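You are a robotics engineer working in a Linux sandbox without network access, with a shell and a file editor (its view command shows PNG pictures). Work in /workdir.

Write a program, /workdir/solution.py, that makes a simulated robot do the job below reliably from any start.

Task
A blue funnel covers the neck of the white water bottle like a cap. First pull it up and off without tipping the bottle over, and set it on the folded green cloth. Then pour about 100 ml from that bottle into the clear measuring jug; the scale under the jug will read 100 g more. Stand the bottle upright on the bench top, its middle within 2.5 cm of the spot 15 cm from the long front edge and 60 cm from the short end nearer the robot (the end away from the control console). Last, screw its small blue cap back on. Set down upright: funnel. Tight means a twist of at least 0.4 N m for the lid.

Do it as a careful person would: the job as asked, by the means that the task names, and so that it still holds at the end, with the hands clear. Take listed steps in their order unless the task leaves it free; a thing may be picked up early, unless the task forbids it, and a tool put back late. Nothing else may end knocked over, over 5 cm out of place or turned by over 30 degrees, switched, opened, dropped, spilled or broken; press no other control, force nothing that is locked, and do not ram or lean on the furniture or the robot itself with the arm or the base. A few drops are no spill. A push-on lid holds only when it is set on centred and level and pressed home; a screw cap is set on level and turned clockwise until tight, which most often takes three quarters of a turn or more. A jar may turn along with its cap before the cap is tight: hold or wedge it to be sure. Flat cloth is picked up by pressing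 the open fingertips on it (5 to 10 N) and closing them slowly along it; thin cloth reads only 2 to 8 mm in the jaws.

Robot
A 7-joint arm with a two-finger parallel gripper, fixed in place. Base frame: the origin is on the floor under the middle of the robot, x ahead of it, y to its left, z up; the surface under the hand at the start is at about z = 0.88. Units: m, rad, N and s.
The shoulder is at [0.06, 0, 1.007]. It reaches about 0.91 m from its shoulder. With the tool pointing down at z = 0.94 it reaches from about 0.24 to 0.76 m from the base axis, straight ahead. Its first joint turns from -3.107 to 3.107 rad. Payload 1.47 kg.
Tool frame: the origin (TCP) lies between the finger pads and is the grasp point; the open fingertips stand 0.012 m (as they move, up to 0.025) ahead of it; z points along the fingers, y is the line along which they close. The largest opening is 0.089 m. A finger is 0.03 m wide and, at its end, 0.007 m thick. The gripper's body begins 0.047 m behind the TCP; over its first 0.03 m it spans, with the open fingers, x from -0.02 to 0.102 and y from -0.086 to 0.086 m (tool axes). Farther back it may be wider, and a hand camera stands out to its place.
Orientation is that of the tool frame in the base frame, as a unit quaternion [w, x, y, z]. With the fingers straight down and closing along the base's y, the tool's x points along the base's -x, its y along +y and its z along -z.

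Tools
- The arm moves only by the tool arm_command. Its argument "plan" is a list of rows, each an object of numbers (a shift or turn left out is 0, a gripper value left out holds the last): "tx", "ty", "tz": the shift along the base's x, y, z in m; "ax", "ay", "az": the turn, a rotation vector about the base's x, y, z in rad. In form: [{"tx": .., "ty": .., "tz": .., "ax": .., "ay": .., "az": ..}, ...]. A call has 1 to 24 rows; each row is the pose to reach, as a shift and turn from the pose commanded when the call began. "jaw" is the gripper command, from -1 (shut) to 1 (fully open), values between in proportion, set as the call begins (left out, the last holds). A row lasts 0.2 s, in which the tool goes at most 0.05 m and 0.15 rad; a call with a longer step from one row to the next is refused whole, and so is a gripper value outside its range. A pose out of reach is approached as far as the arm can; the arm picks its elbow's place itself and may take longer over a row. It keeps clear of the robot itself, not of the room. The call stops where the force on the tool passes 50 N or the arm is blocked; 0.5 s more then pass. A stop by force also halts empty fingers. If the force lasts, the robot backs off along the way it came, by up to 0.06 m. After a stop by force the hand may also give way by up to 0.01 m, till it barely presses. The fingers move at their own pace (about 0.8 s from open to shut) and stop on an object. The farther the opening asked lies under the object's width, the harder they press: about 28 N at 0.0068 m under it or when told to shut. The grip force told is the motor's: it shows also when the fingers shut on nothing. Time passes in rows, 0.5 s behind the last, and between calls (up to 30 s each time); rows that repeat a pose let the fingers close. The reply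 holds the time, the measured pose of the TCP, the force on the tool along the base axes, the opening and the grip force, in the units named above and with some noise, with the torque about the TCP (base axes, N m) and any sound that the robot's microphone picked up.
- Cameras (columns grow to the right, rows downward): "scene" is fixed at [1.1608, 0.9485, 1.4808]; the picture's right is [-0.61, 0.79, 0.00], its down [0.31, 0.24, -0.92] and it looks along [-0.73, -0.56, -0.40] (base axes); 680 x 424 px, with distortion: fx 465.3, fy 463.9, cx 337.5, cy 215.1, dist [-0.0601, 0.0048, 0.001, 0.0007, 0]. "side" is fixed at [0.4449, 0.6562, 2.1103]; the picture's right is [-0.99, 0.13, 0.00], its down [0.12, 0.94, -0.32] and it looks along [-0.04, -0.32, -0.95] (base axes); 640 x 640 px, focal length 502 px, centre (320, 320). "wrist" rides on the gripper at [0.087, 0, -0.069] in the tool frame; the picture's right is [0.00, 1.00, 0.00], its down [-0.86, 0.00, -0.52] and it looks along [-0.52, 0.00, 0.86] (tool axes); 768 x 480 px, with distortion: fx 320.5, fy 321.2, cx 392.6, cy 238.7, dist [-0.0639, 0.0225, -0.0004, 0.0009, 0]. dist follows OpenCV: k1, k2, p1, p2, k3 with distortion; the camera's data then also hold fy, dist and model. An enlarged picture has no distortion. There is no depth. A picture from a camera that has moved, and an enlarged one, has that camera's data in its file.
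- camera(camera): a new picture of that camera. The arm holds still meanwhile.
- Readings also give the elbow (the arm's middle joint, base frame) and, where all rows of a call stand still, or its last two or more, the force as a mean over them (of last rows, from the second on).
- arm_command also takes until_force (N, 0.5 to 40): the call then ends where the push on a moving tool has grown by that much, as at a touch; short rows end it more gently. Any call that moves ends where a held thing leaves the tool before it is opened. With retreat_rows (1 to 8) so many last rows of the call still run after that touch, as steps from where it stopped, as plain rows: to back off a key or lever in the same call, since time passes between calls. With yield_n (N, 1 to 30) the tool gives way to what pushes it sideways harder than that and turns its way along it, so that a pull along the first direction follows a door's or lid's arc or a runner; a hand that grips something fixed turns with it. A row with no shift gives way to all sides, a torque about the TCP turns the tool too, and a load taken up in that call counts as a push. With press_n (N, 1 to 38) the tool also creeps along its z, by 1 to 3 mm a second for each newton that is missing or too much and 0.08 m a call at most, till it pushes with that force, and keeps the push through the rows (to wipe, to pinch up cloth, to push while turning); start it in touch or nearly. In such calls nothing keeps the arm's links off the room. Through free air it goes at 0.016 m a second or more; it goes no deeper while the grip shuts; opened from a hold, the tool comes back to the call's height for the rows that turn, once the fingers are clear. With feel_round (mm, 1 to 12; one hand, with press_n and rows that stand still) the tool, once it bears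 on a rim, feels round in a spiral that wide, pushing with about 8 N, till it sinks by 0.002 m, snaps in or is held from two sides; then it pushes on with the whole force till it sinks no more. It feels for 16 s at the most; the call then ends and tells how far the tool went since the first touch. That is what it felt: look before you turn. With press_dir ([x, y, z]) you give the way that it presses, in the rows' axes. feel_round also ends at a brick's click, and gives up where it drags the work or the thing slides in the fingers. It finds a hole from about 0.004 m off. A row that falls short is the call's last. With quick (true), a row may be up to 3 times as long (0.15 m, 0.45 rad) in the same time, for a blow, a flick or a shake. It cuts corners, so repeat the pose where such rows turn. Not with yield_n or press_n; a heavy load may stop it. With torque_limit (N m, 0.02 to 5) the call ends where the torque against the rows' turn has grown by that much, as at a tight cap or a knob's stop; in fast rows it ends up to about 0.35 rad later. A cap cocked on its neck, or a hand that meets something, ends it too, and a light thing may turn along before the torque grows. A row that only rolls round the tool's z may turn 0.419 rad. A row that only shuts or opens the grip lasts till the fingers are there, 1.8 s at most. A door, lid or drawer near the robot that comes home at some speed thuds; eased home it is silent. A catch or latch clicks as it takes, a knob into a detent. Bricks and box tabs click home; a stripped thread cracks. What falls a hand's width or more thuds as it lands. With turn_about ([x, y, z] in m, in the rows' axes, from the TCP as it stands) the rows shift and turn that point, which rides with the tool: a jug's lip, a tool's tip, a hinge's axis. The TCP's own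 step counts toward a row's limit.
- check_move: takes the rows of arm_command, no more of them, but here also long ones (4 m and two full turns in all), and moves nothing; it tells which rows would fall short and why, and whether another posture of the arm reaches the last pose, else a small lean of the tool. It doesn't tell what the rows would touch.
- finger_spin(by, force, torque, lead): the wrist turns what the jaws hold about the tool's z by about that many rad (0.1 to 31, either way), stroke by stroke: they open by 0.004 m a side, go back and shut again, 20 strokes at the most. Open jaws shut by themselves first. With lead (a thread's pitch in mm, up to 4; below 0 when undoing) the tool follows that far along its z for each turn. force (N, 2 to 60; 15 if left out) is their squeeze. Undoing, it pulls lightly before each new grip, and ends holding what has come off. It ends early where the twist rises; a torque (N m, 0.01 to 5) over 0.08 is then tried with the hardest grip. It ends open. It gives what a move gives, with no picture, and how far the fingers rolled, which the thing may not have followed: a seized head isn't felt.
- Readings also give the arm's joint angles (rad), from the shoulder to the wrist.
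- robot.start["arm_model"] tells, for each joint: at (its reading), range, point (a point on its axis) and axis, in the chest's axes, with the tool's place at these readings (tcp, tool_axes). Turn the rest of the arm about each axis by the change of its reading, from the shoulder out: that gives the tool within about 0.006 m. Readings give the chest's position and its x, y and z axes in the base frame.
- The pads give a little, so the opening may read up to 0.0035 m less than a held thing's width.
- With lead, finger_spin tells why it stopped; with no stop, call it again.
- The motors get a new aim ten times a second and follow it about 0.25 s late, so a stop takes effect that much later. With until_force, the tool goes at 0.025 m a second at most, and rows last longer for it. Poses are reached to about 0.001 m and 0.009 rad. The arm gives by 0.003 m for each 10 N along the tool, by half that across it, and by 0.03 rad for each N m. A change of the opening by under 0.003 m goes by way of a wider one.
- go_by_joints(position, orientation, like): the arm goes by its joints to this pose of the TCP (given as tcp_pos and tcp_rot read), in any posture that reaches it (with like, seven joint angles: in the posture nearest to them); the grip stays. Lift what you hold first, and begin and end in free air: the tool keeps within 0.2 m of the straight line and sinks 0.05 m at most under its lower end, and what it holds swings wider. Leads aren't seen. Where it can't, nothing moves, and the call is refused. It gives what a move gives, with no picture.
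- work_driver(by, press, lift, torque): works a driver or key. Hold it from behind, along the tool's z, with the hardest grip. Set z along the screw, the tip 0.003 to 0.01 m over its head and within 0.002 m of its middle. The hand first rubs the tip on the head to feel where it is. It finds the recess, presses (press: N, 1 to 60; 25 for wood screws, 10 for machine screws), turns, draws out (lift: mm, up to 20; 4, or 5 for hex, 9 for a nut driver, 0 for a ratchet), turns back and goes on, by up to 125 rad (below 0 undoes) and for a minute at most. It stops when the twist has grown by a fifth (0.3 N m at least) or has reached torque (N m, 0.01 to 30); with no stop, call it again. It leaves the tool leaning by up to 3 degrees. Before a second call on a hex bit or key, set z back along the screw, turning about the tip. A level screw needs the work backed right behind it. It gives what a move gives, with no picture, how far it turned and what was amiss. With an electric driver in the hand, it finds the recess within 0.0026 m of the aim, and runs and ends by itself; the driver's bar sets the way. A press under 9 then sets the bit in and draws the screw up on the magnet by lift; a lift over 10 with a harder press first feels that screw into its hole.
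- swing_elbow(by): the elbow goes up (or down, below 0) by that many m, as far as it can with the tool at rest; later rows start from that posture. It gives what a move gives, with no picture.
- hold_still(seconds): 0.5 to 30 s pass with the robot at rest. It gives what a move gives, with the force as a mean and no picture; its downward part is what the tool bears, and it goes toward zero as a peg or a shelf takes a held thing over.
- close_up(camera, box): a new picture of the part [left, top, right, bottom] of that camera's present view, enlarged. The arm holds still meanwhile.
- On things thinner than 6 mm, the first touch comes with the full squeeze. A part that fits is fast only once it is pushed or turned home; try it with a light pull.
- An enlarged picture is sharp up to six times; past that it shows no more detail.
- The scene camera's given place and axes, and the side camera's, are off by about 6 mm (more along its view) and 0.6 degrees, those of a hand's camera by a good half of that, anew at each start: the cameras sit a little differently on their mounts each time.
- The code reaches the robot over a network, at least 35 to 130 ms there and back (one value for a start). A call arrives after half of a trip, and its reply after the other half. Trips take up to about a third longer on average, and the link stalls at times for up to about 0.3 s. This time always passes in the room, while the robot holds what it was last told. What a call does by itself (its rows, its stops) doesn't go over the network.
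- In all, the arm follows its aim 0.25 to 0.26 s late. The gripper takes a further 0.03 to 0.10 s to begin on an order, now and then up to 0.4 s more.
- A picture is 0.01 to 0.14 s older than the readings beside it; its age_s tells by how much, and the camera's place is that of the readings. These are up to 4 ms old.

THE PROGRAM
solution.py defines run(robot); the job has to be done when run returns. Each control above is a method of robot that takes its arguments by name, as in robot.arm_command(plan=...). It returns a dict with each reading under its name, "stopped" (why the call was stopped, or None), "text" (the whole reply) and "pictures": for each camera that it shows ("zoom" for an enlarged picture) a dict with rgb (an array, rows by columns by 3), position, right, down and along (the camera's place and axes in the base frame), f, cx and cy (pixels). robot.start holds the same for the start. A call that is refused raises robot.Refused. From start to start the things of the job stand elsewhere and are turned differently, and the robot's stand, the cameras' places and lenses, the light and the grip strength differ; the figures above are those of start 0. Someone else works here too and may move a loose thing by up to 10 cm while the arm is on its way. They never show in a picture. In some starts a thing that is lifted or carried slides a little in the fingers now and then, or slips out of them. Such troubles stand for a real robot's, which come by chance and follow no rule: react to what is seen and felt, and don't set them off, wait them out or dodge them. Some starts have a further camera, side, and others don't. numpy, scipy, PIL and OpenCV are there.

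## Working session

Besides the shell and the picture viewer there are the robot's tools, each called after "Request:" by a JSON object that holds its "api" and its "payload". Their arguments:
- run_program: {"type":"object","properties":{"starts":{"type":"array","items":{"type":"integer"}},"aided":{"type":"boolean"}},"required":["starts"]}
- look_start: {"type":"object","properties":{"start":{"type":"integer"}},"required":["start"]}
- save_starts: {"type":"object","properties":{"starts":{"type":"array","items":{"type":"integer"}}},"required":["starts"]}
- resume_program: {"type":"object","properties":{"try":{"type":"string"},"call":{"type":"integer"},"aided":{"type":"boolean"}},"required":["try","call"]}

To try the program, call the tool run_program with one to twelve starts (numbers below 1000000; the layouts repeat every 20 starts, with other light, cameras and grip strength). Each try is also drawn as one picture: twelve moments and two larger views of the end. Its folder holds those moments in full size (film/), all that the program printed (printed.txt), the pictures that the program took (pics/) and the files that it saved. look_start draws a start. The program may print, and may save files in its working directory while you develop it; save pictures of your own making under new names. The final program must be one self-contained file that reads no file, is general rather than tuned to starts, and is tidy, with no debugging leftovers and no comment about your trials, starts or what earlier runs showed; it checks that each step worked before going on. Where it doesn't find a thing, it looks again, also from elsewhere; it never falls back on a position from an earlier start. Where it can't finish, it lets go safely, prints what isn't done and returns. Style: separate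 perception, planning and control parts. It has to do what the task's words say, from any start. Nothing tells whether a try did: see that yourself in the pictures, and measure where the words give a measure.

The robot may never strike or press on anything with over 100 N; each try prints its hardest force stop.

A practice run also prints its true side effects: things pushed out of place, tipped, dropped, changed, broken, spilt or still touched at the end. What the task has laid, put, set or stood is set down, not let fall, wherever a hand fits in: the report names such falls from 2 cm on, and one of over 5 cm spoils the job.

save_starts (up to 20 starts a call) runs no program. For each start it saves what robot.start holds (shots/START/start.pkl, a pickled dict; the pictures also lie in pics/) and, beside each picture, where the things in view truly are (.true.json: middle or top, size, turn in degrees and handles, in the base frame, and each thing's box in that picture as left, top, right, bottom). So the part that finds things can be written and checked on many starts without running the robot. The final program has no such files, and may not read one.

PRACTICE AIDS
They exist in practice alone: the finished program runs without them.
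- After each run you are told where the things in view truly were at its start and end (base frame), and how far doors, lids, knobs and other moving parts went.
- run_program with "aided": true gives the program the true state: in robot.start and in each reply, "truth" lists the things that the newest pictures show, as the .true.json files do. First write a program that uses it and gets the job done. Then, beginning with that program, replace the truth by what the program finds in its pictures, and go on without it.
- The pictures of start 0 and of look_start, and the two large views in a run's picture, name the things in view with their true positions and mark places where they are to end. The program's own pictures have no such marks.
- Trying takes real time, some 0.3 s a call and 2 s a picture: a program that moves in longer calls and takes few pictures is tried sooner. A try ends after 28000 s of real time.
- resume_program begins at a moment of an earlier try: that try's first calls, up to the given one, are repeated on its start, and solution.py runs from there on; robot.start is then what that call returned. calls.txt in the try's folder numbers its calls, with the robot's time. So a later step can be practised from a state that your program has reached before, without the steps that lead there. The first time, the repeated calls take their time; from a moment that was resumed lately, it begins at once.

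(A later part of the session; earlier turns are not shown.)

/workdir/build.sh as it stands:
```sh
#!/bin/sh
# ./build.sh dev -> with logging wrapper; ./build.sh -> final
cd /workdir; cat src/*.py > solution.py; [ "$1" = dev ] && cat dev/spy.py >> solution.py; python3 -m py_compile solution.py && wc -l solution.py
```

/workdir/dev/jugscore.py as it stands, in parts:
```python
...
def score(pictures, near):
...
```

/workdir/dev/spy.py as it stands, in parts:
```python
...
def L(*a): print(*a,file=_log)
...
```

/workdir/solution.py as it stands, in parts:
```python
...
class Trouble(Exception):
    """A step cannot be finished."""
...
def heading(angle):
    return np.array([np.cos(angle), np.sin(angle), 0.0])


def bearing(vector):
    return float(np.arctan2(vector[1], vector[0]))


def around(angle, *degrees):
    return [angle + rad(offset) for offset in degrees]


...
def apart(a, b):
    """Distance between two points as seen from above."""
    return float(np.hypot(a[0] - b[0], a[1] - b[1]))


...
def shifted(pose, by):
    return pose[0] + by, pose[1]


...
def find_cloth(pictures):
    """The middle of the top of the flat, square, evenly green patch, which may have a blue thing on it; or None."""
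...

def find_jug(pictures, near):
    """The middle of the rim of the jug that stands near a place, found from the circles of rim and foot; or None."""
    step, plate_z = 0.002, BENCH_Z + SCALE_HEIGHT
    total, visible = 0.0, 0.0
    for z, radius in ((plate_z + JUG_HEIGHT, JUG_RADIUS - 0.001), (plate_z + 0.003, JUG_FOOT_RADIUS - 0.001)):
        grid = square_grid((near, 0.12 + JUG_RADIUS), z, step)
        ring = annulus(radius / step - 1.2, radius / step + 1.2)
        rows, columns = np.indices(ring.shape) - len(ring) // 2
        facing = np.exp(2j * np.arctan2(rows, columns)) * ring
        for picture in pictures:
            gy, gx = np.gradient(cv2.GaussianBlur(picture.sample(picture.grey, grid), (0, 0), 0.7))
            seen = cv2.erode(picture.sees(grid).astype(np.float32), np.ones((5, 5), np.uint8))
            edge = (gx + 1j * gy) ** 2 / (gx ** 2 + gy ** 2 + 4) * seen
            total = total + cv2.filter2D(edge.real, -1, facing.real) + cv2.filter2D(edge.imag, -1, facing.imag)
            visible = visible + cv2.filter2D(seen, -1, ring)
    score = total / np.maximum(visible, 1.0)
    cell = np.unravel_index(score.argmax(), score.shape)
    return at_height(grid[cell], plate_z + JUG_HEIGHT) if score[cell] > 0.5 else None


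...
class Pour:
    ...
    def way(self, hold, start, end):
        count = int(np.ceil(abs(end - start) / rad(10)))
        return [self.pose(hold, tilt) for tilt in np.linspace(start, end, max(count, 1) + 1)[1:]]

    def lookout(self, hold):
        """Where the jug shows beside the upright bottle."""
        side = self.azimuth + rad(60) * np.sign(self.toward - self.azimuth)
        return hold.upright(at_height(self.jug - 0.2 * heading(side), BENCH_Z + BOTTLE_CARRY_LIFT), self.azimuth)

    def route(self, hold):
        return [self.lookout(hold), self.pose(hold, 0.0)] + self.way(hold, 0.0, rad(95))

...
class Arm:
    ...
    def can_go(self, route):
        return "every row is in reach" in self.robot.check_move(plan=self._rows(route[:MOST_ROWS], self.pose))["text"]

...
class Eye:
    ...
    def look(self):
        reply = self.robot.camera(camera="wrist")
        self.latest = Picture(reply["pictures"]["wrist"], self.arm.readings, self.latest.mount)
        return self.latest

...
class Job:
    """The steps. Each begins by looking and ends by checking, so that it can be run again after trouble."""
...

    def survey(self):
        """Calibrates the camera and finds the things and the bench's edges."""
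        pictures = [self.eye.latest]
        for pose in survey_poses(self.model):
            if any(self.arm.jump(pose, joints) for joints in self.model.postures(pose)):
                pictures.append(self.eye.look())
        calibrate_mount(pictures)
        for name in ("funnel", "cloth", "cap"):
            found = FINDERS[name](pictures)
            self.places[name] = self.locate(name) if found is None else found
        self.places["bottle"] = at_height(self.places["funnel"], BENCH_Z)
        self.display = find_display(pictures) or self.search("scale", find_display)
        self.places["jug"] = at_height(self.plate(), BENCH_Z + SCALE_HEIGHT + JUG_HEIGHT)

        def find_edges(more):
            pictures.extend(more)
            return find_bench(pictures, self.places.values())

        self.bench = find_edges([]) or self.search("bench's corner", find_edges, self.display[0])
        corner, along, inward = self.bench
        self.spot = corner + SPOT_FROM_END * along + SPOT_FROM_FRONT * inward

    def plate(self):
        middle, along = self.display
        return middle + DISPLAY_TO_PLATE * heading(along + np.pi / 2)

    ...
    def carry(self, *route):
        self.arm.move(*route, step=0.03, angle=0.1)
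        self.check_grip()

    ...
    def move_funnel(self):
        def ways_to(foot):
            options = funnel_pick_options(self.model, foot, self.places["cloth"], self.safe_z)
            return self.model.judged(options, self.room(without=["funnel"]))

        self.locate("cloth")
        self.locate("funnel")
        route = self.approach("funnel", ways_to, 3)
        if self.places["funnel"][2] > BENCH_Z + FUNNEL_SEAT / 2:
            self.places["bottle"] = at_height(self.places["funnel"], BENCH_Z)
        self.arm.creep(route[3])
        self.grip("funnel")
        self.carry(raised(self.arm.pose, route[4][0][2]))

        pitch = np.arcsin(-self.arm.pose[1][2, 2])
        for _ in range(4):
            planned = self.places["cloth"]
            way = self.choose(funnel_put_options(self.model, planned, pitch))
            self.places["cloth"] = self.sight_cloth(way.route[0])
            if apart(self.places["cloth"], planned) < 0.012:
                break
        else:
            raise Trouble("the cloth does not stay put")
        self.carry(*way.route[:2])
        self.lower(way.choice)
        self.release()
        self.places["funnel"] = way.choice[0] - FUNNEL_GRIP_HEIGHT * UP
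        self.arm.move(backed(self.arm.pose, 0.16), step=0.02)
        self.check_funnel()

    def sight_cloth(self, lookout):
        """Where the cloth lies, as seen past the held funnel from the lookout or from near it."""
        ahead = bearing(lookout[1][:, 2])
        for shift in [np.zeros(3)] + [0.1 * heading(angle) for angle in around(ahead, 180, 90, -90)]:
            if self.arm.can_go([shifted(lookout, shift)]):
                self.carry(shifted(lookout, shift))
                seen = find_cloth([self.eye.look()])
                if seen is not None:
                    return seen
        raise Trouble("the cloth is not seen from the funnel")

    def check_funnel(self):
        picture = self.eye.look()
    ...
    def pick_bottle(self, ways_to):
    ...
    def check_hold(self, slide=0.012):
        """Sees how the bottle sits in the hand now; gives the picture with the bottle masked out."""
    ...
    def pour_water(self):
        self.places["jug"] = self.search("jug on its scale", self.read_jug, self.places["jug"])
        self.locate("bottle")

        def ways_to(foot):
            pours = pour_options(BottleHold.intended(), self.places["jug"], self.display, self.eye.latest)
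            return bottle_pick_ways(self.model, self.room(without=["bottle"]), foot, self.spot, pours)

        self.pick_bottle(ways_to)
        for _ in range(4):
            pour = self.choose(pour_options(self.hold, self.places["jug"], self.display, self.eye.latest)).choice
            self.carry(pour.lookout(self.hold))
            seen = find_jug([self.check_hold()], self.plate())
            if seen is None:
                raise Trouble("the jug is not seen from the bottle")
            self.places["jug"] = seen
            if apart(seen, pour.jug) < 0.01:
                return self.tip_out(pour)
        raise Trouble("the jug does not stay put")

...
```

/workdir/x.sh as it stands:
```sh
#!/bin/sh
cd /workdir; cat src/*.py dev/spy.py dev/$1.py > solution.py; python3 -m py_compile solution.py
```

```bash
cd /workdir; python3 - <<'E'
import glob
F={p:open(p).read() for p in glob.glob('src/*.py')}
def rep(a,b):
    hits=[p for p in F if a in F[p]]
    assert len(hits)==1 and F[hits[0]].count(a)==1,(a,hits); F[hits[0]]=F[hits[0]].replace(a,b)
rep('''def find_jug(pictures, near):
    """The middle of the rim of the jug that stands near a place, found from the circles of rim and foot; or None."""
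''','''def find_jug(pictures, near, least=0.5):
    """The middle of the rim of the jug that stands near a place, found from the circles of rim and foot; or None.

    least is how much of a circle must show as an edge.
    """
''')
rep("if score[cell] > 0.5 else None","if score[cell] > least else None")
rep('''    def sight_cloth(self, lookout):
        """Where the cloth lies, as seen past the held funnel from the lookout or from near it."""
        ahead = bearing(lookout[1][:, 2])
        for shift in [np.zeros(3)] + [0.1 * heading(angle) for angle in around(ahead, 180, 90, -90)]:
            if self.arm.can_go([shifted(lookout, shift)]):
                self.carry(shifted(lookout, shift))
                seen = find_cloth([self.eye.look()])
                if seen is not None:
                    return seen
        raise Trouble("the cloth is not seen from the funnel")

''','')
rep('''    def survey(self):
''','''    def sight(self, name, find, lookout, aside):
        """Finds a thing past the held one, from the lookout or else from a little aside."""
        ahead = bearing(lookout[1][:, 2])
        for shift in [np.zeros(3)] + [aside * heading(angle) for angle in around(ahead, 180, 90, -90)]:
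            if self.arm.can_go([shifted(lookout, shift)]):
                self.carry(shifted(lookout, shift))
                seen = find()
                if seen is not None:
                    self.places[name] = seen
                    return seen
        raise Trouble(f"the {name} is not seen past the {self.held}")

    def survey(self):
''')
rep('''            self.places["cloth"] = self.sight_cloth(way.route[0])
            if apart(self.places["cloth"], planned) < 0.012:
''','''            seen = self.sight("cloth", lambda: find_cloth([self.eye.look()]), way.route[0], 0.1)
            if apart(seen, planned) < 0.012:
''')
rep('''        self.pick_bottle(ways_to)
        for _ in range(4):
''','''        def find_past_bottle():
            return find_jug([self.check_hold()], self.plate(), least=0.4)

        self.pick_bottle(ways_to)
        for _ in range(4):
''')
rep('''            self.carry(pour.lookout(self.hold))
            seen = find_jug([self.check_hold()], self.plate())
            if seen is None:
                raise Trouble("the jug is not seen from the bottle")
            self.places["jug"] = seen
            if apart(seen, pour.jug) < 0.01:
''','''            if apart(self.sight("jug", find_past_bottle, pour.lookout(self.hold), 0.05), pour.jug) < 0.01:
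''')
for p,s in F.items(): open(p,'w').write(s)
E
./build.sh; diff dev/final_035.py solution.py; awk 'length>120' solution.py | wc -l; grep -n "sight_cloth" dev/*.py | grep -v final | head -3
cat > dev/xsight.py <<'E'

_fj=find_jug; _miss=[2]
def find_jug(pictures, near, least=0.5):
    r=_fj(pictures, near, least)
    if least<.5 and _miss[0]>0:
        _miss[0]-=1; L('   (pretend unseen)'); return None
    return r
def _stop(s): raise SystemExit
Job.stand_bottle=_stop
E
./x.sh xsight
```

```text
1768 solution.py
550,551c550,554
< def find_jug(pictures, near):
<     """The middle of the rim of the jug that stands near a place, found from the circles of rim and foot; or None."""
---
> def find_jug(pictures, near, least=0.5):
>     """The middle of the rim of the jug that stands near a place, found from the circles of rim and foot; or None.
> 
>     least is how much of a circle must show as an edge.
>     """
567c570
<     return at_height(grid[cell], plate_z + JUG_HEIGHT) if score[cell] > 0.5 else None
---
>     return at_height(grid[cell], plate_z + JUG_HEIGHT) if score[cell] > least else None
1223c1226
< CAP_OPENING, PRESS_OPENING = 0.053, 0.014
---
> CAP_OPENING, PRESS_OPENING, EMPTY_OPENING = 0.053, 0.014, 0.004
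1298a1302,1313
>     def sight(self, name, find, lookout, aside):
>         """Finds a thing past the held one, from the lookout or else from a little aside."""
>         ahead = bearing(lookout[1][:, 2])
>         for shift in [np.zeros(3)] + [aside * heading(angle) for angle in around(ahead, 180, 90, -90)]:
>             if self.arm.can_go([shifted(lookout, shift)]):
>                 self.carry(shifted(lookout, shift))
>                 seen = find()
>                 if seen is not None:
>                     self.places[name] = seen
>                     return seen
>         raise Trouble(f"the {name} is not seen past the {self.held}")
> 
1361c1376
<             raise Trouble(f"the {self.held} is not in the hand")
---
>             raise Trouble(f"the {self.held} is not held at its full width")
1385,1387c1400,1402
<         if self.arm.pose[0][2] > self.home[0][2] + 0.05:
<             self.arm.move(shifted(self.home, 0.05 * UP), step=0.03)
<         self.arm.touch_down(self.arm.pose[0][2] - self.home[0][2] + 0.015, 3.0)
---
>         near = shifted(self.home, 0.05 * UP)
>         if self.arm.pose[0][2] < near[0][2] or not self.arm.send([near], step=0.005, until_force=3.0):
>             self.arm.touch_down(self.arm.pose[0][2] - self.home[0][2] + 0.015, 3.0)
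1390,1391c1405,1406
<         """Sets down what is in the hand, and draws the hand clear."""
<         if self.held and GRIP_WIDTHS[self.held][0] < self.arm.opening:
---
>         """Sets down what is still between the fingers, however poorly held, and draws the hand clear."""
>         if self.held and self.arm.opening > EMPTY_OPENING:
1419,1420c1434,1435
<             self.places["cloth"] = self.sight_cloth(way.route[0])
<             if apart(self.places["cloth"], planned) < 0.012:
---
>             seen = self.sight("cloth", lambda: find_cloth([self.eye.look()]), way.route[0], 0.1)
>             if apart(seen, planned) < 0.012:
1431,1441d1445
<     def sight_cloth(self, lookout):
<         """Where the cloth lies, as seen past the held funnel from the lookout or from near it."""
<         ahead = bearing(lookout[1][:, 2])
<         for shift in [np.zeros(3)] + [0.1 * heading(angle) for angle in around(ahead, 180, 90, -90)]:
<             if self.arm.can_go([shifted(lookout, shift)]):
<                 self.carry(shifted(lookout, shift))
<                 seen = find_cloth([self.eye.look()])
<                 if seen is not None:
<                     return seen
<         raise Trouble("the cloth is not seen from the funnel")
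< 
1458,1461c1462,1464
<         self.carry(shifted(self.arm.pose, 0.03 * UP))
<         self.check_hold()
<         self.carry(raised(self.arm.pose, route[4][0][2]))
<         self.check_hold()
---
>         for pose in steps_between(self.arm.pose, raised(self.arm.pose, route[4][0][2]), 0.03, 0.1):
>             self.carry(pose)
>             self.check_hold()
1495a1499,1501
>         def find_past_bottle():
>             return find_jug([self.check_hold()], self.plate(), least=0.4)
> 
1499,1504c1505
<             self.carry(pour.lookout(self.hold))
<             seen = find_jug([self.check_hold()], self.plate())
<             if seen is None:
<                 raise Trouble("the jug is not seen from the bottle")
<             self.places["jug"] = seen
<             if apart(seen, pour.jug) < 0.01:
---
>             if apart(self.sight("jug", find_past_bottle, pour.lookout(self.hold), 0.05), pour.jug) < 0.01:
0
```

Request:
{"api": "run_program", "payload": {"starts": [1015,3002,3005,3012], "aided": true}}

```text
start 1015: the program ran to its end; ended at 229 s after 148 calls; force stops 0; side effects: rinse bottle is still touched; picture: runs/039_start1015/film.png
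truly, at the start (base frame, m): funnel middle [0.478, 0.172, 1.069], turned 42.0 degrees; folded cleaning cloth middle [0.516, 0.677, 0.89], turned -59.0 degrees; rinse water bottle middle [0.47, 0.165, 0.974], turned 42.0 degrees; measuring jug middle [0.488, -0.165, 0.97], turned -90.0 degrees; bench top top [0.55, 0.55, 0.88], turned -90.0 degrees
truly, at the end (base frame, m): funnel middle [0.518, 0.687, 0.963], turned 73.0 degrees; folded cleaning cloth middle [0.516, 0.677, 0.89], turned -59.0 degrees; rinse water bottle middle [0.511, 0.049, 1.147], turned 38.0 degrees; measuring jug middle [0.488, -0.165, 0.97], turned -90.0 degrees; bench top top [0.55, 0.55, 0.88], turned -90.0 degrees; sponge middle [0.67, -0.08, 0.896]; kitchen scale middle [0.47, -0.15, 0.889], turned -90.0 degrees; scrap tray middle [0.72, 0.06, 0.902], turned -90.0 degrees; valve body middle [0.705, 0.19, 0.895], turned -73.0 degrees; nail brush middle [0.67, -0.17, 0.897], turned 5.0 degrees; valve body middle [0.705, 0.25, 0.894], turned -90.0 degrees; kitchen scale tare button middle [0.384, -0.205, 0.899], slid to -0.0 (shut 0.0, open 0.002); lid middle [0.43, 0.32, 0.888], turned -90.0 degrees; sample tray middle [0.75, 0.22, 0.902], turned -90.0 degrees; valve body middle [0.79, 0.19, 0.895], turned -39.0 degrees; valve body middle [0.79, 0.25, 0.895], turned -56.0 degrees
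truly, parts that move: kitchen scale tare button slides from 0 (shut) to 2 (open) mm: -0 at the start, -0 to -0 on the way, -0 at the end; seal test button slides from 0 (shut) to 4 (open) mm: -0 at the start, -0 to -0 on the way, -0 at the end; pressure plate slides from 0 (shut) to 52 (open) mm: 0 at the start, 0 to 0 on the way, 0 at the end; sealing pad slides from 0 (shut) to 4 (open) mm: -0 at the start, -0 to -0 on the way, -0 at the end; sealing screw turns from 0 (shut) to 1980 (open) degrees: 0 at the start, 0 to 0 on the way, 0 at the end; right press button slides from 0 (shut) to 4 (open) mm: -0 at the start, -0 to -0 on the way, -0 at the end
The jug has gained 98 g.

start 3002: the program ran to its end; ended at 235 s after 149 calls; force stops 0; side effects: rinse bottle is still touched; picture: runs/039_start3002/film.png
truly, at the start (base frame, m): funnel middle [0.54, 0.227, 1.069], turned 29.0 degrees; folded cleaning cloth middle [0.104, 0.607, 0.89], turned -136.0 degrees; rinse water bottle middle [0.532, 0.222, 0.974], turned 29.0 degrees; measuring jug middle [0.744, 0.017, 0.97], turned -45.0 degrees; bench top top [0.283, 0.566, 0.88], turned -45.0 degrees; lid middle [0.36, 0.318, 0.888], turned -45.0 degrees
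truly, at the end (base frame, m): funnel middle [0.113, 0.606, 0.963], turned 30.0 degrees; folded cleaning cloth middle [0.104, 0.607, 0.89], turned -136.0 degrees; rinse water bottle middle [0.56, 0.13, 1.149], turned -23.0 degrees; measuring jug middle [0.744, 0.017, 0.97], turned -45.0 degrees; bench top top [0.283, 0.566, 0.88], turned -45.0 degrees; kitchen scale middle [0.721, 0.014, 0.889], turned -45.0 degrees; kitchen scale tare button middle [0.699, -0.085, 0.899], slid to -0.0 (shut 0.0, open 0.002); sponge middle [0.813, 0.205, 0.896]; lid middle [0.36, 0.318, 0.888], turned -45.0 degrees; scrap tray middle [0.749, 0.34, 0.902], turned -45.0 degrees; valve body middle [0.647, 0.421, 0.895], turned -28.0 degrees; nail brush middle [0.877, 0.142, 0.897], turned 50.0 degrees; valve body middle [0.604, 0.463, 0.894], turned -45.0 degrees; sample tray middle [0.657, 0.474, 0.902], turned -45.0 degrees
truly, parts that move: kitchen scale tare button slides from 0 (shut) to 2 (open) mm: -0 at the start, -0 to -0 on the way, -0 at the end; seal test button slides from 0 (shut) to 4 (open) mm: -0 at the start, -0 to -0 on the way, -0 at the end; pressure plate slides from 0 (shut) to 52 (open) mm: 0 at the start, 0 to 0 on the way, 0 at the end; sealing screw turns from 0 (shut) to 1980 (open) degrees: 0 at the start, 0 to 0 on the way, 0 at the end; sealing pad slides from 0 (shut) to 4 (open) mm: -0 at the start, -0 to -0 on the way, -0 at the end; right press button slides from 0 (shut) to 4 (open) mm: -0 at the start, -0 to -0 on the way, -0 at the end
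The jug has gained 99 g.

start 3005: the program ran to its end; ended at 236 s after 148 calls; force stops 0; side effects: rinse bottle is still touched; picture: runs/039_start3005/film.png
truly, at the start (base frame, m): funnel middle [0.502, 0.037, 1.069], turned 40.0 degrees; folded cleaning cloth middle [0.557, 0.499, 0.89], turned -95.0 degrees; rinse water bottle middle [0.494, 0.031, 0.974], turned 40.0 degrees; measuring jug middle [0.488, -0.365, 0.97], turned -90.0 degrees; bench top top [0.55, 0.35, 0.88], turned -90.0 degrees; lid middle [0.43, 0.12, 0.888], turned -90.0 degrees
truly, at the end (base frame, m): funnel middle [0.556, 0.507, 0.963], turned 82.0 degrees; folded cleaning cloth middle [0.557, 0.499, 0.89], turned -95.0 degrees; rinse water bottle middle [0.384, -0.176, 1.149], turned -18.0 degrees; measuring jug middle [0.488, -0.365, 0.97], turned -90.0 degrees; bench top top [0.55, 0.35, 0.88], turned -90.0 degrees; kitchen scale middle [0.47, -0.35, 0.889], turned -90.0 degrees; kitchen scale tare button middle [0.384, -0.405, 0.899], slid to -0.0 (shut 0.0, open 0.002); lid middle [0.43, 0.12, 0.888], turned -90.0 degrees; sponge middle [0.67, -0.28, 0.896]; scrap tray middle [0.72, -0.14, 0.902], turned -90.0 degrees; nail brush middle [0.67, -0.37, 0.897], turned 5.0 degrees; valve body middle [0.705, -0.01, 0.895], turned -73.0 degrees
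truly, parts that move: seal test button slides from 0 (shut) to 4 (open) mm: -0 at the start, -0 to -0 on the way, -0 at the end; pressure plate slides from 0 (shut) to 52 (open) mm: 0 at the start, 0 to 0 on the way, 0 at the end; sealing screw turns from 0 (shut) to 1980 (open) degrees: 0 at the start, 0 to 0 on the way, 0 at the end; right press button slides from 0 (shut) to 4 (open) mm: -0 at the start, -0 to -0 on the way, -0 at the end; kitchen scale tare button slides from 0 (shut) to 2 (open) mm: -0 at the start, -0 to -0 on the way, -0 at the end
The jug has gained 96 g.

start 3012: the program ran to its end; ended at 221 s after 152 calls; force stops 0; side effects: rinse bottle is still touched; picture: runs/039_start3012/film.png
truly, at the start (base frame, m): funnel middle [0.472, -0.295, 1.069], turned 1.0 degrees; folded cleaning cloth middle [0.875, 0.198, 0.89], turned -128.0 degrees; rinse water bottle middle [0.462, -0.295, 0.974], turned 1.0 degrees; measuring jug middle [0.299, -0.461, 0.97], turned -135.0 degrees; bench top top [0.849, 0.0, 0.88], turned -135.0 degrees; kitchen scale tare button middle [0.197, -0.416, 0.899], slid to -0.0 (shut 0.0, open 0.002); kitchen scale middle [0.297, -0.438, 0.889], turned -135.0 degrees
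truly, at the end (base frame, m): funnel middle [0.878, 0.205, 0.963], turned 51.0 degrees; folded cleaning cloth middle [0.875, 0.198, 0.89], turned -128.0 degrees; rinse water bottle middle [0.442, -0.301, 1.151], turned 20.0 degrees; measuring jug middle [0.299, -0.461, 0.97], turned -135.0 degrees; bench top top [0.849, 0.0, 0.88], turned -135.0 degrees; kitchen scale middle [0.297, -0.438, 0.889], turned -135.0 degrees; sponge middle [0.488, -0.53, 0.896]; scrap tray middle [0.622, -0.467, 0.902], turned -135.0 degrees; kitchen scale tare button middle [0.197, -0.416, 0.899], slid to -0.0 (shut 0.0, open 0.002); valve body middle [0.704, -0.364, 0.895], turned -118.0 degrees; lid middle [0.601, -0.078, 0.888], turned -135.0 degrees; nail brush middle [0.424, -0.594, 0.897], turned -40.0 degrees; valve body middle [0.746, -0.322, 0.894], turned -135.0 degrees; sample tray middle [0.757, -0.375, 0.902], turned -135.0 degrees; valve body middle [0.764, -0.424, 0.895], turned -84.0 degrees; valve body middle [0.806, -0.382, 0.895], turned -101.0 degrees
truly, parts that move: kitchen scale tare button slides from 0 (shut) to 2 (open) mm: -0 at the start, -0 to -0 on the way, -0 at the end; seal test button slides from 0 (shut) to 4 (open) mm: -0 at the start, -0 to -0 on the way, -0 at the end; pressure plate slides from 0 (shut) to 52 (open) mm: 0 at the start, 0 to 0 on the way, 0 at the end; sealing screw turns from 0 (shut) to 1980 (open) degrees: 0 at the start, 0 to 0 on the way, 0 at the end; sealing pad slides from 0 (shut) to 4 (open) mm: -0 at the start, -0 to -0 on the way, -0 at the end; right press button slides from 0 (shut) to 4 (open) mm: -0 at the start, -0 to -0 on the way, -0 at the end
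The jug has gained 99 g.
```

```bash
cd /workdir; ./build.sh; for d in runs/039*; do echo $d; grep -A14 -m1 "^   way.*(" $d/log.txt | grep "way\|find_jug\|arm_c\|pretend" | cut -c1-110;  grep "find_jug\|pretend\|^!!" $d/log.txt; done; python3 dev/jugscore.py 039
```

```text
1768 solution.py
runs/039_start1015
   way 1.15 [ 0.2 -0.4  0.6  2.4 -1.4  1.2  2. ] (-65, 28)
 83 arm_c 7  158.2  [0.5106, 0.0507, 1.146] F [0.58, -0.3, -4.83] T [0.01, 0.0, 0.02] lean  w 0.0691 q [ 0.1 -
   > find_jug [ 0.4885 -0.1519  1.043 ]
   (pretend unseen)
 86 arm_c 4  160.6  [0.4702, 0.0814, 1.1455] F [-0.51, 0.17, -4.41] T [0.01, -0.04, -0.03] lean  w 0.0691 q [ 
   > find_jug [ 0.4885 -0.1499  1.043 ]
   (pretend unseen)
   > find_jug [ 0.4875 -0.1509  1.043 ]
   > find_jug [ 0.4885 -0.1519  1.043 ]
   (pretend unseen)
   > find_jug [ 0.4885 -0.1499  1.043 ]
   (pretend unseen)
   > find_jug [ 0.4885 -0.1519  1.043 ]
runs/039_start3002
   way 1.35 [-0.3 -0.1  0.3  2.2  1.6  1.4 -2.1] (-45, 28)
 83 arm_c 12  164.2  [0.5582, 0.1312, 1.1442] F [0.23, -0.21, -4.08] T [0.0, 0.03, 0.0] lean  w 0.0703 q [-0.4
   > find_jug [0.7314 0.0287 1.043 ]
   (pretend unseen)
 86 arm_c 4  166.1  [0.5135, 0.1069, 1.1461] F [-0.71, -0.15, -4.67] T [0.01, 0.03, 0.02] lean  w 0.0703 q [-0
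   > find_jug [0.7326 0.027  1.043 ]
   > find_jug [0.7314 0.0287 1.043 ]
   (pretend unseen)
   > find_jug [0.7314 0.0287 1.043 ]
   (pretend unseen)
   > find_jug [0.7334 0.0267 1.043 ]
runs/039_start3005
   way 1.23 [-0.2 -0.4 -0.3  2.4  1.4  1.4 -2.1] (-35, 36)
 83 arm_c 13  168.2  [0.3835, -0.1785, 1.149] F [-0.59, -0.35, -4.63] T [-0.02, 0.03, 0.0] lean  w 0.0701 q [-
   > find_jug [ 0.4877 -0.3495  1.043 ]
   (pretend unseen)
 86 arm_c 4  170.1  [0.3305, -0.1771, 1.1478] F [-0.82, 0.35, -4.57] T [0.0, 0.01, -0.03] lean  w 0.0701 q [-0
   > find_jug [ 0.4857 -0.3495  1.043 ]
   (pretend unseen)
   > find_jug [ 0.4856 -0.3498  1.043 ]
   > find_jug [ 0.4877 -0.3495  1.043 ]
   (pretend unseen)
   > find_jug [ 0.4857 -0.3495  1.043 ]
   (pretend unseen)
   > find_jug [ 0.4857 -0.3495  1.043 ]
runs/039_start3012
   way 1.46 [-0.3 -0.2  0.1  2.2 -1.6  1.4  2.1] (-55, 28)
 83 arm_c 6  149.8  [0.4413, -0.3017, 1.1458] F [0.29, 0.21, -4.71] T [0.0, -0.02, -0.04] lean  w 0.0715 q [-0
   > find_jug [ 0.3115 -0.449   1.043 ]
   (pretend unseen)
 86 arm_c 4  152.4  [0.4268, -0.2517, 1.1444] F [-0.11, 0.19, -4.5] T [-0.01, 0.0, 0.01] lean  w 0.0715 q [-0.
   > find_jug [ 0.3115 -0.447   1.043 ]
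   (pretend unseen)
   > find_jug [ 0.3079 -0.4496  1.043 ]
   > find_jug [ 0.3115 -0.449   1.043 ]
   (pretend unseen)
   > find_jug [ 0.3115 -0.447   1.043 ]
   (pretend unseen)
   > find_jug [ 0.3115 -0.449   1.043 ]
039_start1015 84 (-65, 28) [ 0.019 -0.001] 0.54 next 0.2 [(0.54, 0.63), (-0.0, -0.0)]
039_start1015 87 (-65, 28) [0.019 0.001] 0.51 next 0.25 [(0.51, 0.6), (-0.0, -0.0)]
039_start1015 90 (-65, 28) [ 0.019 -0.001] 0.68 next 0.21 [(0.53, 0.75), (0.19, 0.31)]
039_start3002 84 (-45, 28) [0.011 0.015] 0.6 next 0.22 [(0.6, 0.72), (0.0, -0.0)]
039_start3002 87 (-45, 28) [0.011 0.015] 0.59 next 0.24 [(0.59, 0.72), (0.0, 0.0)]
039_start3002 90 (-45, 28) [0.013 0.015] 0.69 next 0.2 [(0.57, 0.8), (0.26, 0.41)]
039_start3005 84 (-35, 36) [0.019 0.001] 0.61 next 0.24 [(0.61, 0.7), (-0.0, 0.0)]
039_start3005 87 (-35, 36) [0.017 0.001] 0.61 next 0.26 [(0.61, 0.71), (0.0, -0.0)]
039_start3005 90 (-35, 36) [0.017 0.001] 0.73 next 0.27 [(0.67, 0.86), (0.15, 0.27)]
039_start3012 84 (-55, 28) [ 0.015 -0.011] 0.67 next 0.18 [(0.67, 0.74), (0.0, 0.0)]
039_start3012 87 (-55, 28) [ 0.015 -0.009] 0.66 next 0.22 [(0.66, 0.77), (-0.0, 0.0)]
039_start3012 90 (-55, 28) [ 0.015 -0.011] 0.74 next 0.2 [(0.73, 0.92), (0.25, 0.4)]
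```

```bash
cd /workdir; ./build.sh; cp solution.py dev/final_040.py; md5sum solution.py; grep -c "_Spy\|pickle\|open(" solution.py
```

```text
1768 solution.py
1ea16eac5f80d48ed2f7072a011aebda  solution.py
0
```

Request:
{"api": "run_program", "payload": {"starts": [5012,5013,5014,5015,5016,5017,5018,5019,5020,5021,5022,5023]}}

```text
start 5012: the program ran to its end; ended at 387 s after 268 calls; force stops 1, the hardest at 53 N; side effects: none; picture: runs/040_start5012/film.png
truly, at the start (base frame, m): funnel middle [0.472, -0.295, 1.069], turned 1.0 degrees; folded cleaning cloth middle [0.875, 0.198, 0.89], turned -128.0 degrees; rinse water bottle middle [0.462, -0.295, 0.974], turned 1.0 degrees; measuring jug middle [0.299, -0.461, 0.97], turned -135.0 degrees; bench top top [0.849, 0.0, 0.88], turned -135.0 degrees; kitchen scale middle [0.297, -0.438, 0.889], turned -135.0 degrees
truly, at the end (base frame, m): funnel middle [0.879, 0.207, 0.963], turned 56.0 degrees; folded cleaning cloth middle [0.875, 0.198, 0.89], turned -128.0 degrees; rinse water bottle middle [0.545, -0.204, 0.974], turned -13.0 degrees; measuring jug middle [0.299, -0.461, 0.97], turned -135.0 degrees; bench top top [0.849, 0.0, 0.88], turned -135.0 degrees; lid middle [0.545, -0.204, 1.064], turned -157.0 degrees; kitchen scale middle [0.297, -0.438, 0.889], turned -135.0 degrees; kitchen scale tare button middle [0.197, -0.416, 0.899], slid to -0.0 (shut 0.0, open 0.002)
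truly, parts that move: kitchen scale tare button slides from 0 (shut) to 2 (open) mm: -0 at the start, -0 to -0 on the way, -0 at the end; seal test button slides from 0 (shut) to 4 (open) mm: -0 at the start, -0 to -0 on the way, -0 at the end; pressure plate slides from 0 (shut) to 52 (open) mm: 0 at the start, 0 to 0 on the way, 0 at the end; sealing screw turns from 0 (shut) to 1980 (open) degrees: 0 at the start, 0 to 0 on the way, 0 at the end
The jug has gained 103 g.
Done.

start 5013: the program ran to its end; ended at 348 s after 233 calls; force stops 0; side effects: none; picture: runs/040_start5013/film.png
truly, at the start (base frame, m): funnel middle [0.443, 0.259, 1.069], turned 55.0 degrees; folded cleaning cloth middle [0.077, 0.692, 0.89], turned 126.0 degrees; rinse water bottle middle [0.437, 0.25, 0.974], turned 55.0 degrees; measuring jug middle [0.603, 0.087, 0.97], turned -45.0 degrees; bench top top [0.141, 0.636, 0.88], turned -45.0 degrees; lid middle [0.219, 0.389, 0.888], turned -45.0 degrees
truly, at the end (base frame, m): funnel middle [0.072, 0.695, 0.963], turned 104.0 degrees; folded cleaning cloth middle [0.077, 0.692, 0.89], turned 126.0 degrees; rinse water bottle middle [0.341, 0.337, 0.974], turned 34.0 degrees; measuring jug middle [0.603, 0.087, 0.97], turned -45.0 degrees; bench top top [0.141, 0.636, 0.88], turned -45.0 degrees; lid middle [0.341, 0.337, 1.064], turned -84.0 degrees
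truly, parts that move: kitchen scale tare button slides from 0 (shut) to 2 (open) mm: -0 at the start, -0 to -0 on the way, -0 at the end; seal test button slides from 0 (shut) to 4 (open) mm: -0 at the start, -0 to -0 on the way, -0 at the end
The jug has gained 100 g.
Done.

start 5014: the program ran to its end; ended at 354 s after 263 calls; force stops 0; side effects: none; picture: runs/040_start5014/film.png
truly, at the start (base frame, m): funnel middle [0.469, 0.092, 1.069], turned -22.0 degrees; folded cleaning cloth middle [0.508, 0.659, 0.89], turned -177.0 degrees; rinse water bottle middle [0.46, 0.096, 0.974], turned -22.0 degrees; measuring jug middle [0.488, -0.065, 0.97], turned -90.0 degrees; bench top top [0.55, 0.65, 0.88], turned -90.0 degrees; lid middle [0.43, 0.42, 0.888], turned -90.0 degrees
truly, at the end (base frame, m): funnel middle [0.515, 0.66, 0.963], turned 20.0 degrees; folded cleaning cloth middle [0.508, 0.659, 0.89], turned -177.0 degrees; rinse water bottle middle [0.481, 0.293, 0.974], turned -26.0 degrees; measuring jug middle [0.488, -0.065, 0.97], turned -90.0 degrees; bench top top [0.55, 0.65, 0.88], turned -90.0 degrees; lid middle [0.481, 0.293, 1.064], turned -114.0 degrees; kitchen scale middle [0.47, -0.05, 0.889], turned -90.0 degrees; kitchen scale tare button middle [0.384, -0.105, 0.899], slid to -0.0 (shut 0.0, open 0.002)
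truly, parts that move: kitchen scale tare button slides from 0 (shut) to 2 (open) mm: -0 at the start, -0 to -0 on the way, -0 at the end; seal test button slides from 0 (shut) to 4 (open) mm: -0 at the start, -0 to -0 on the way, -0 at the end; pressure plate slides from 0 (shut) to 52 (open) mm: 0 at the start, 0 to 0 on the way, 0 at the end
The jug has gained 105 g.
Done.

start 5015: the program ran to its end; ended at 342 s after 236 calls; force stops 0; side effects: none; picture: runs/040_start5015/film.png
truly, at the start (base frame, m): funnel middle [0.478, 0.172, 1.069], turned 42.0 degrees; folded cleaning cloth middle [0.516, 0.677, 0.89], turned -59.0 degrees; rinse water bottle middle [0.47, 0.165, 0.974], turned 42.0 degrees; measuring jug middle [0.488, -0.165, 0.97], turned -90.0 degrees; bench top top [0.55, 0.55, 0.88], turned -90.0 degrees
truly, at the end (base frame, m): funnel middle [0.517, 0.685, 0.963], turned 76.0 degrees; folded cleaning cloth middle [0.516, 0.677, 0.89], turned -59.0 degrees; rinse water bottle middle [0.484, 0.195, 0.974], turned 16.0 degrees; measuring jug middle [0.488, -0.165, 0.97], turned -90.0 degrees; bench top top [0.55, 0.55, 0.88], turned -90.0 degrees; lid middle [0.484, 0.195, 1.064], turned -120.0 degrees; kitchen scale middle [0.47, -0.15, 0.889], turned -90.0 degrees; kitchen scale tare button middle [0.384, -0.205, 0.899], slid to -0.0 (shut 0.0, open 0.002)
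truly, parts that move: kitchen scale tare button slides from 0 (shut) to 2 (open) mm: -0 at the start, -0 to -0 on the way, -0 at the end; seal test button slides from 0 (shut) to 4 (open) mm: -0 at the start, -0 to -0 on the way, -0 at the end; pressure plate slides from 0 (shut) to 52 (open) mm: 0 at the start, 0 to 0 on the way, 0 at the end; sealing pad slides from 0 (shut) to 4 (open) mm: -0 at the start, -0 to -0 on the way, -0 at the end; sealing screw turns from 0 (shut) to 1980 (open) degrees: 0 at the start, 0 to 0 on the way, 0 at the end; right press button slides from 0 (shut) to 4 (open) mm: -0 at the start, -0 to -0 on the way, -0 at the end
The jug has gained 101 g.
Done.

start 5016: the program ran to its end; ended at 350 s after 232 calls; force stops 0; side effects: none; picture: runs/040_start5016/film.png
truly, at the start (base frame, m): funnel middle [0.479, 0.174, 1.069], turned 164.0 degrees; folded cleaning cloth middle [0.507, 0.683, 0.89], turned -92.0 degrees; rinse water bottle middle [0.489, 0.171, 0.974], turned 164.0 degrees; measuring jug middle [0.488, -0.115, 0.97], turned -90.0 degrees; bench top top [0.55, 0.6, 0.88], turned -90.0 degrees; kitchen scale tare button middle [0.384, -0.155, 0.899], slid to -0.0 (shut 0.0, open 0.002); kitchen scale middle [0.47, -0.1, 0.889], turned -90.0 degrees
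truly, at the end (base frame, m): funnel middle [0.496, 0.679, 0.963], turned -166.0 degrees; folded cleaning cloth middle [0.507, 0.683, 0.89], turned -92.0 degrees; rinse water bottle middle [0.479, 0.241, 0.974], turned 147.0 degrees; measuring jug middle [0.488, -0.115, 0.97], turned -90.0 degrees; bench top top [0.55, 0.6, 0.88], turned -90.0 degrees; lid middle [0.479, 0.241, 1.064], turned -116.0 degrees; kitchen scale middle [0.47, -0.1, 0.889], turned -90.0 degrees; kitchen scale tare button middle [0.384, -0.155, 0.899], slid to -0.0 (shut 0.0, open 0.002)
truly, parts that move: kitchen scale tare button slides from 0 (shut) to 2 (open) mm: -0 at the start, -0 to -0 on the way, -0 at the end; seal test button slides from 0 (shut) to 4 (open) mm: -0 at the start, -0 to -0 on the way, -0 at the end; sealing screw turns from 0 (shut) to 1980 (open) degrees: 0 at the start, 0 to 0 on the way, 0 at the end
The jug has gained 95 g.
Done.

start 5017: the program ran to its end; ended at 358 s after 242 calls; force stops 0; side effects: none; picture: runs/040_start5017/film.png
truly, at the start (base frame, m): funnel middle [0.527, 0.134, 1.069], turned 12.0 degrees; folded cleaning cloth middle [0.017, 0.589, 0.89], turned 151.0 degrees; rinse water bottle middle [0.518, 0.132, 0.974], turned 12.0 degrees; measuring jug middle [0.674, 0.017, 0.97], turned -45.0 degrees; bench top top [0.212, 0.566, 0.88], turned -45.0 degrees; lid middle [0.29, 0.318, 0.888], turned -45.0 degrees
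truly, at the end (base frame, m): funnel middle [0.024, 0.591, 0.963], turned 30.0 degrees; folded cleaning cloth middle [0.017, 0.589, 0.89], turned 151.0 degrees; rinse water bottle middle [0.421, 0.264, 0.974], turned 25.0 degrees; measuring jug middle [0.674, 0.017, 0.97], turned -45.0 degrees; bench top top [0.212, 0.566, 0.88], turned -45.0 degrees; lid middle [0.421, 0.264, 1.064], turned -70.0 degrees
truly, parts that move: kitchen scale tare button slides from 0 (shut) to 2 (open) mm: -0 at the start, -0 to -0 on the way, -0 at the end; seal test button slides from 0 (shut) to 4 (open) mm: -0 at the start, -0 to -0 on the way, -0 at the end; pressure plate slides from 0 (shut) to 52 (open) mm: 0 at the start, 0 to 0 on the way, 0 at the end; sealing screw turns from 0 (shut) to 1980 (open) degrees: 0 at the start, 0 to 0 on the way, 0 at the end; sealing pad slides from 0 (shut) to 4 (open) mm: -0 at the start, -0 to -0 on the way, -0 at the end; right press button slides from 0 (shut) to 4 (open) mm: -0 at the start, -0 to -0 on the way, -0 at the end
The jug has gained 100 g.
Done.

start 5018: the program ran to its end; ended at 366 s after 251 calls; force stops 0; side effects: none; picture: runs/040_start5018/film.png
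truly, at the start (base frame, m): funnel middle [0.528, 0.187, 1.069], turned -21.0 degrees; folded cleaning cloth middle [0.595, 0.617, 0.89], turned -168.0 degrees; rinse water bottle middle [0.519, 0.191, 0.974], turned -21.0 degrees; measuring jug middle [0.538, -0.165, 0.97], turned -90.0 degrees; bench top top [0.6, 0.55, 0.88], turned -90.0 degrees
truly, at the end (base frame, m): funnel middle [0.606, 0.616, 0.963], turned 5.0 degrees; folded cleaning cloth middle [0.595, 0.617, 0.89], turned -168.0 degrees; rinse water bottle middle [0.532, 0.193, 0.974], turned -61.0 degrees; measuring jug middle [0.538, -0.165, 0.97], turned -90.0 degrees; bench top top [0.6, 0.55, 0.88], turned -90.0 degrees; lid middle [0.532, 0.193, 1.064], turned -133.0 degrees; kitchen scale middle [0.52, -0.15, 0.889], turned -90.0 degrees; kitchen scale tare button middle [0.434, -0.205, 0.899], slid to -0.0 (shut 0.0, open 0.002)
truly, parts that move: seal test button slides from 0 (shut) to 4 (open) mm: -0 at the start, -0 to -0 on the way, -0 at the end; pressure plate slides from 0 (shut) to 52 (open) mm: 0 at the start, 0 to 0 on the way, 0 at the end; sealing screw turns from 0 (shut) to 1980 (open) degrees: 0 at the start, 0 to 0 on the way, 0 at the end; kitchen scale tare button slides from 0 (shut) to 2 (open) mm: -0 at the start, -0 to -0 on the way, -0 at the end
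The jug has gained 96 g.
Done.

start 5019: the program ran to its end; ended at 350 s after 249 calls; force stops 0; side effects: none; picture: runs/040_start5019/film.png
truly, at the start (base frame, m): funnel middle [0.568, 0.136, 1.069], turned -99.0 degrees; folded cleaning cloth middle [0.532, 0.636, 0.89], turned 50.0 degrees; rinse water bottle middle [0.57, 0.146, 0.974], turned -99.0 degrees; measuring jug middle [0.588, -0.165, 0.97], turned -90.0 degrees; bench top top [0.65, 0.55, 0.88], turned -90.0 degrees
truly, at the end (base frame, m): funnel middle [0.538, 0.624, 0.963], turned -62.0 degrees; folded cleaning cloth middle [0.532, 0.636, 0.89], turned 50.0 degrees; rinse water bottle middle [0.58, 0.194, 0.974], turned -123.0 degrees; measuring jug middle [0.588, -0.165, 0.97], turned -90.0 degrees; bench top top [0.65, 0.55, 0.88], turned -90.0 degrees; lid middle [0.58, 0.194, 1.064], turned -117.0 degrees; kitchen scale middle [0.57, -0.15, 0.889], turned -90.0 degrees; kitchen scale tare button middle [0.484, -0.205, 0.899], slid to -0.0 (shut 0.0, open 0.002)
truly, parts that move: kitchen scale tare button slides from 0 (shut) to 2 (open) mm: -0 at the start, -0 to -0 on the way, -0 at the end; sealing screw turns from 0 (shut) to 1980 (open) degrees: 0 at the start, 0 to 0 on the way, 0 at the end
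The jug has gained 103 g.
Done.

start 5020: the program ran to its end; ended at 347 s after 249 calls; force stops 0; side effects: none; picture: runs/040_start5020/film.png
truly, at the start (base frame, m): funnel middle [0.509, 0.173, 1.069], turned 104.0 degrees; folded cleaning cloth middle [0.484, 0.742, 0.89], turned 101.0 degrees; rinse water bottle middle [0.511, 0.163, 0.974], turned 104.0 degrees; measuring jug middle [0.538, -0.115, 0.97], turned -90.0 degrees; bench top top [0.6, 0.6, 0.88], turned -90.0 degrees
truly, at the end (base frame, m): funnel middle [0.473, 0.743, 0.963], turned 165.0 degrees; folded cleaning cloth middle [0.484, 0.742, 0.89], turned 101.0 degrees; rinse water bottle middle [0.525, 0.243, 0.974], turned 80.0 degrees; measuring jug middle [0.538, -0.115, 0.97], turned -90.0 degrees; bench top top [0.6, 0.6, 0.88], turned -90.0 degrees; lid middle [0.525, 0.243, 1.064], turned -118.0 degrees; kitchen scale middle [0.52, -0.1, 0.889], turned -90.0 degrees; kitchen scale tare button middle [0.434, -0.155, 0.899], slid to -0.0 (shut 0.0, open 0.002)
truly, parts that move: kitchen scale tare button slides from 0 (shut) to 2 (open) mm: -0 at the start, -0 to -0 on the way, -0 at the end; seal test button slides from 0 (shut) to 4 (open) mm: -0 at the start, -0 to -0 on the way, -0 at the end; pressure plate slides from 0 (shut) to 52 (open) mm: 0 at the start, 0 to 0 on the way, 0 at the end; sealing screw turns from 0 (shut) to 1980 (open) degrees: 0 at the start, 0 to 0 on the way, 0 at the end; sealing pad slides from 0 (shut) to 4 (open) mm: -0 at the start, -0 to -0 on the way, -0 at the end
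The jug has gained 96 g.
Done.

start 5021: the program ran to its end; ended at 367 s after 244 calls; force stops 0; side effects: none; picture: runs/040_start5021/film.png
truly, at the start (base frame, m): funnel middle [0.475, 0.268, 1.069], turned -52.0 degrees; folded cleaning cloth middle [0.476, 0.76, 0.89], turned 76.0 degrees; rinse water bottle middle [0.469, 0.276, 0.974], turned -52.0 degrees; measuring jug middle [0.488, -0.115, 0.97], turned -90.0 degrees; bench top top [0.55, 0.6, 0.88], turned -90.0 degrees
truly, at the end (base frame, m): funnel middle [0.472, 0.745, 0.963], turned -79.0 degrees; folded cleaning cloth middle [0.476, 0.76, 0.89], turned 76.0 degrees; rinse water bottle middle [0.479, 0.241, 0.974], turned -97.0 degrees; measuring jug middle [0.488, -0.115, 0.97], turned -90.0 degrees; bench top top [0.55, 0.6, 0.88], turned -90.0 degrees; lid middle [0.479, 0.241, 1.064], turned -133.0 degrees; kitchen scale middle [0.47, -0.1, 0.889], turned -90.0 degrees; kitchen scale tare button middle [0.384, -0.155, 0.899], slid to -0.0 (shut 0.0, open 0.002)
truly, parts that move: seal test button slides from 0 (shut) to 4 (open) mm: -0 at the start, -0 to -0 on the way, -0 at the end; pressure plate slides from 0 (shut) to 52 (open) mm: 0 at the start, 0 to 0 on the way, 0 at the end; sealing screw turns from 0 (shut) to 1980 (open) degrees: 0 at the start, 0 to 0 on the way, 0 at the end; right press button slides from 0 (shut) to 4 (open) mm: -0 at the start, -0 to -0 on the way, -0 at the end; kitchen scale tare button slides from 0 (shut) to 2 (open) mm: -0 at the start, -0 to -0 on the way, -0 at the end
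The jug has gained 96 g.
Done.

start 5022: the program ran to its end; ended at 384 s after 248 calls; force stops 0; side effects: none; picture: runs/040_start5022/film.png
truly, at the start (base frame, m): funnel middle [0.54, 0.227, 1.069], turned 29.0 degrees; folded cleaning cloth middle [0.104, 0.607, 0.89], turned -136.0 degrees; rinse water bottle middle [0.532, 0.222, 0.974], turned 29.0 degrees; measuring jug middle [0.744, 0.017, 0.97], turned -45.0 degrees; bench top top [0.283, 0.566, 0.88], turned -45.0 degrees; lid middle [0.36, 0.318, 0.888], turned -45.0 degrees
truly, at the end (base frame, m): funnel middle [0.113, 0.612, 0.963], turned 29.0 degrees; folded cleaning cloth middle [0.104, 0.607, 0.89], turned -136.0 degrees; rinse water bottle middle [0.492, 0.259, 0.974], turned -45.0 degrees; measuring jug middle [0.744, 0.017, 0.97], turned -45.0 degrees; bench top top [0.283, 0.566, 0.88], turned -45.0 degrees; lid middle [0.492, 0.259, 1.064], turned -132.0 degrees
truly, parts that move: kitchen scale tare button slides from 0 (shut) to 2 (open) mm: -0 at the start, -0 to -0 on the way, -0 at the end; seal test button slides from 0 (shut) to 4 (open) mm: -0 at the start, -0 to -0 on the way, -0 at the end; pressure plate slides from 0 (shut) to 52 (open) mm: 0 at the start, 0 to 0 on the way, 0 at the end; sealing screw turns from 0 (shut) to 1980 (open) degrees: 0 at the start, 0 to 0 on the way, 0 at the end; sealing pad slides from 0 (shut) to 4 (open) mm: -0 at the start, -0 to -0 on the way, -0 at the end
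The jug has gained 102 g.
Done.

start 5023: the program ran to its end; ended at 555 s after 360 calls; force stops 0; side effects: none; picture: runs/040_start5023/film.png
truly, at the start (base frame, m): funnel middle [0.529, 0.175, 1.069], turned -15.0 degrees; folded cleaning cloth middle [0.184, 0.665, 0.89], turned 161.0 degrees; rinse water bottle middle [0.52, 0.178, 0.974], turned -15.0 degrees; measuring jug middle [0.674, 0.017, 0.97], turned -45.0 degrees; bench top top [0.212, 0.566, 0.88], turned -45.0 degrees; lid middle [0.29, 0.318, 0.888], turned -45.0 degrees
truly, at the end (base frame, m): funnel middle [0.193, 0.671, 0.963], turned 43.0 degrees; folded cleaning cloth middle [0.184, 0.665, 0.89], turned 161.0 degrees; rinse water bottle middle [0.424, 0.261, 0.974], turned -10.0 degrees; measuring jug middle [0.674, 0.017, 0.97], turned -45.0 degrees; bench top top [0.212, 0.566, 0.88], turned -45.0 degrees; lid middle [0.424, 0.261, 1.064], turned -67.0 degrees
truly, parts that move: kitchen scale tare button slides from 0 (shut) to 2 (open) mm: -0 at the start, -0 to -0 on the way, -0 at the end; seal test button slides from 0 (shut) to 4 (open) mm: -0 at the start, -0 to -0 on the way, -0 at the end; pressure plate slides from 0 (shut) to 52 (open) mm: 0 at the start, 0 to 0 on the way, 0 at the end; sealing pad slides from 0 (shut) to 4 (open) mm: -0 at the start, -0 to -0 on the way, -0 at the end; sealing screw turns from 0 (shut) to 1980 (open) degrees: 0 at the start, 0 to 0 on the way, 0 at the end
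Trouble as I tried to pour the water: the bottle has slid down in the fingers
Trouble as I tried to pour the water: the bottle has slid down in the fingers
The jug has gained 103 g.
Trouble as I tried to set the cap on: the cap is not seen in its place in the hand
Done.
```

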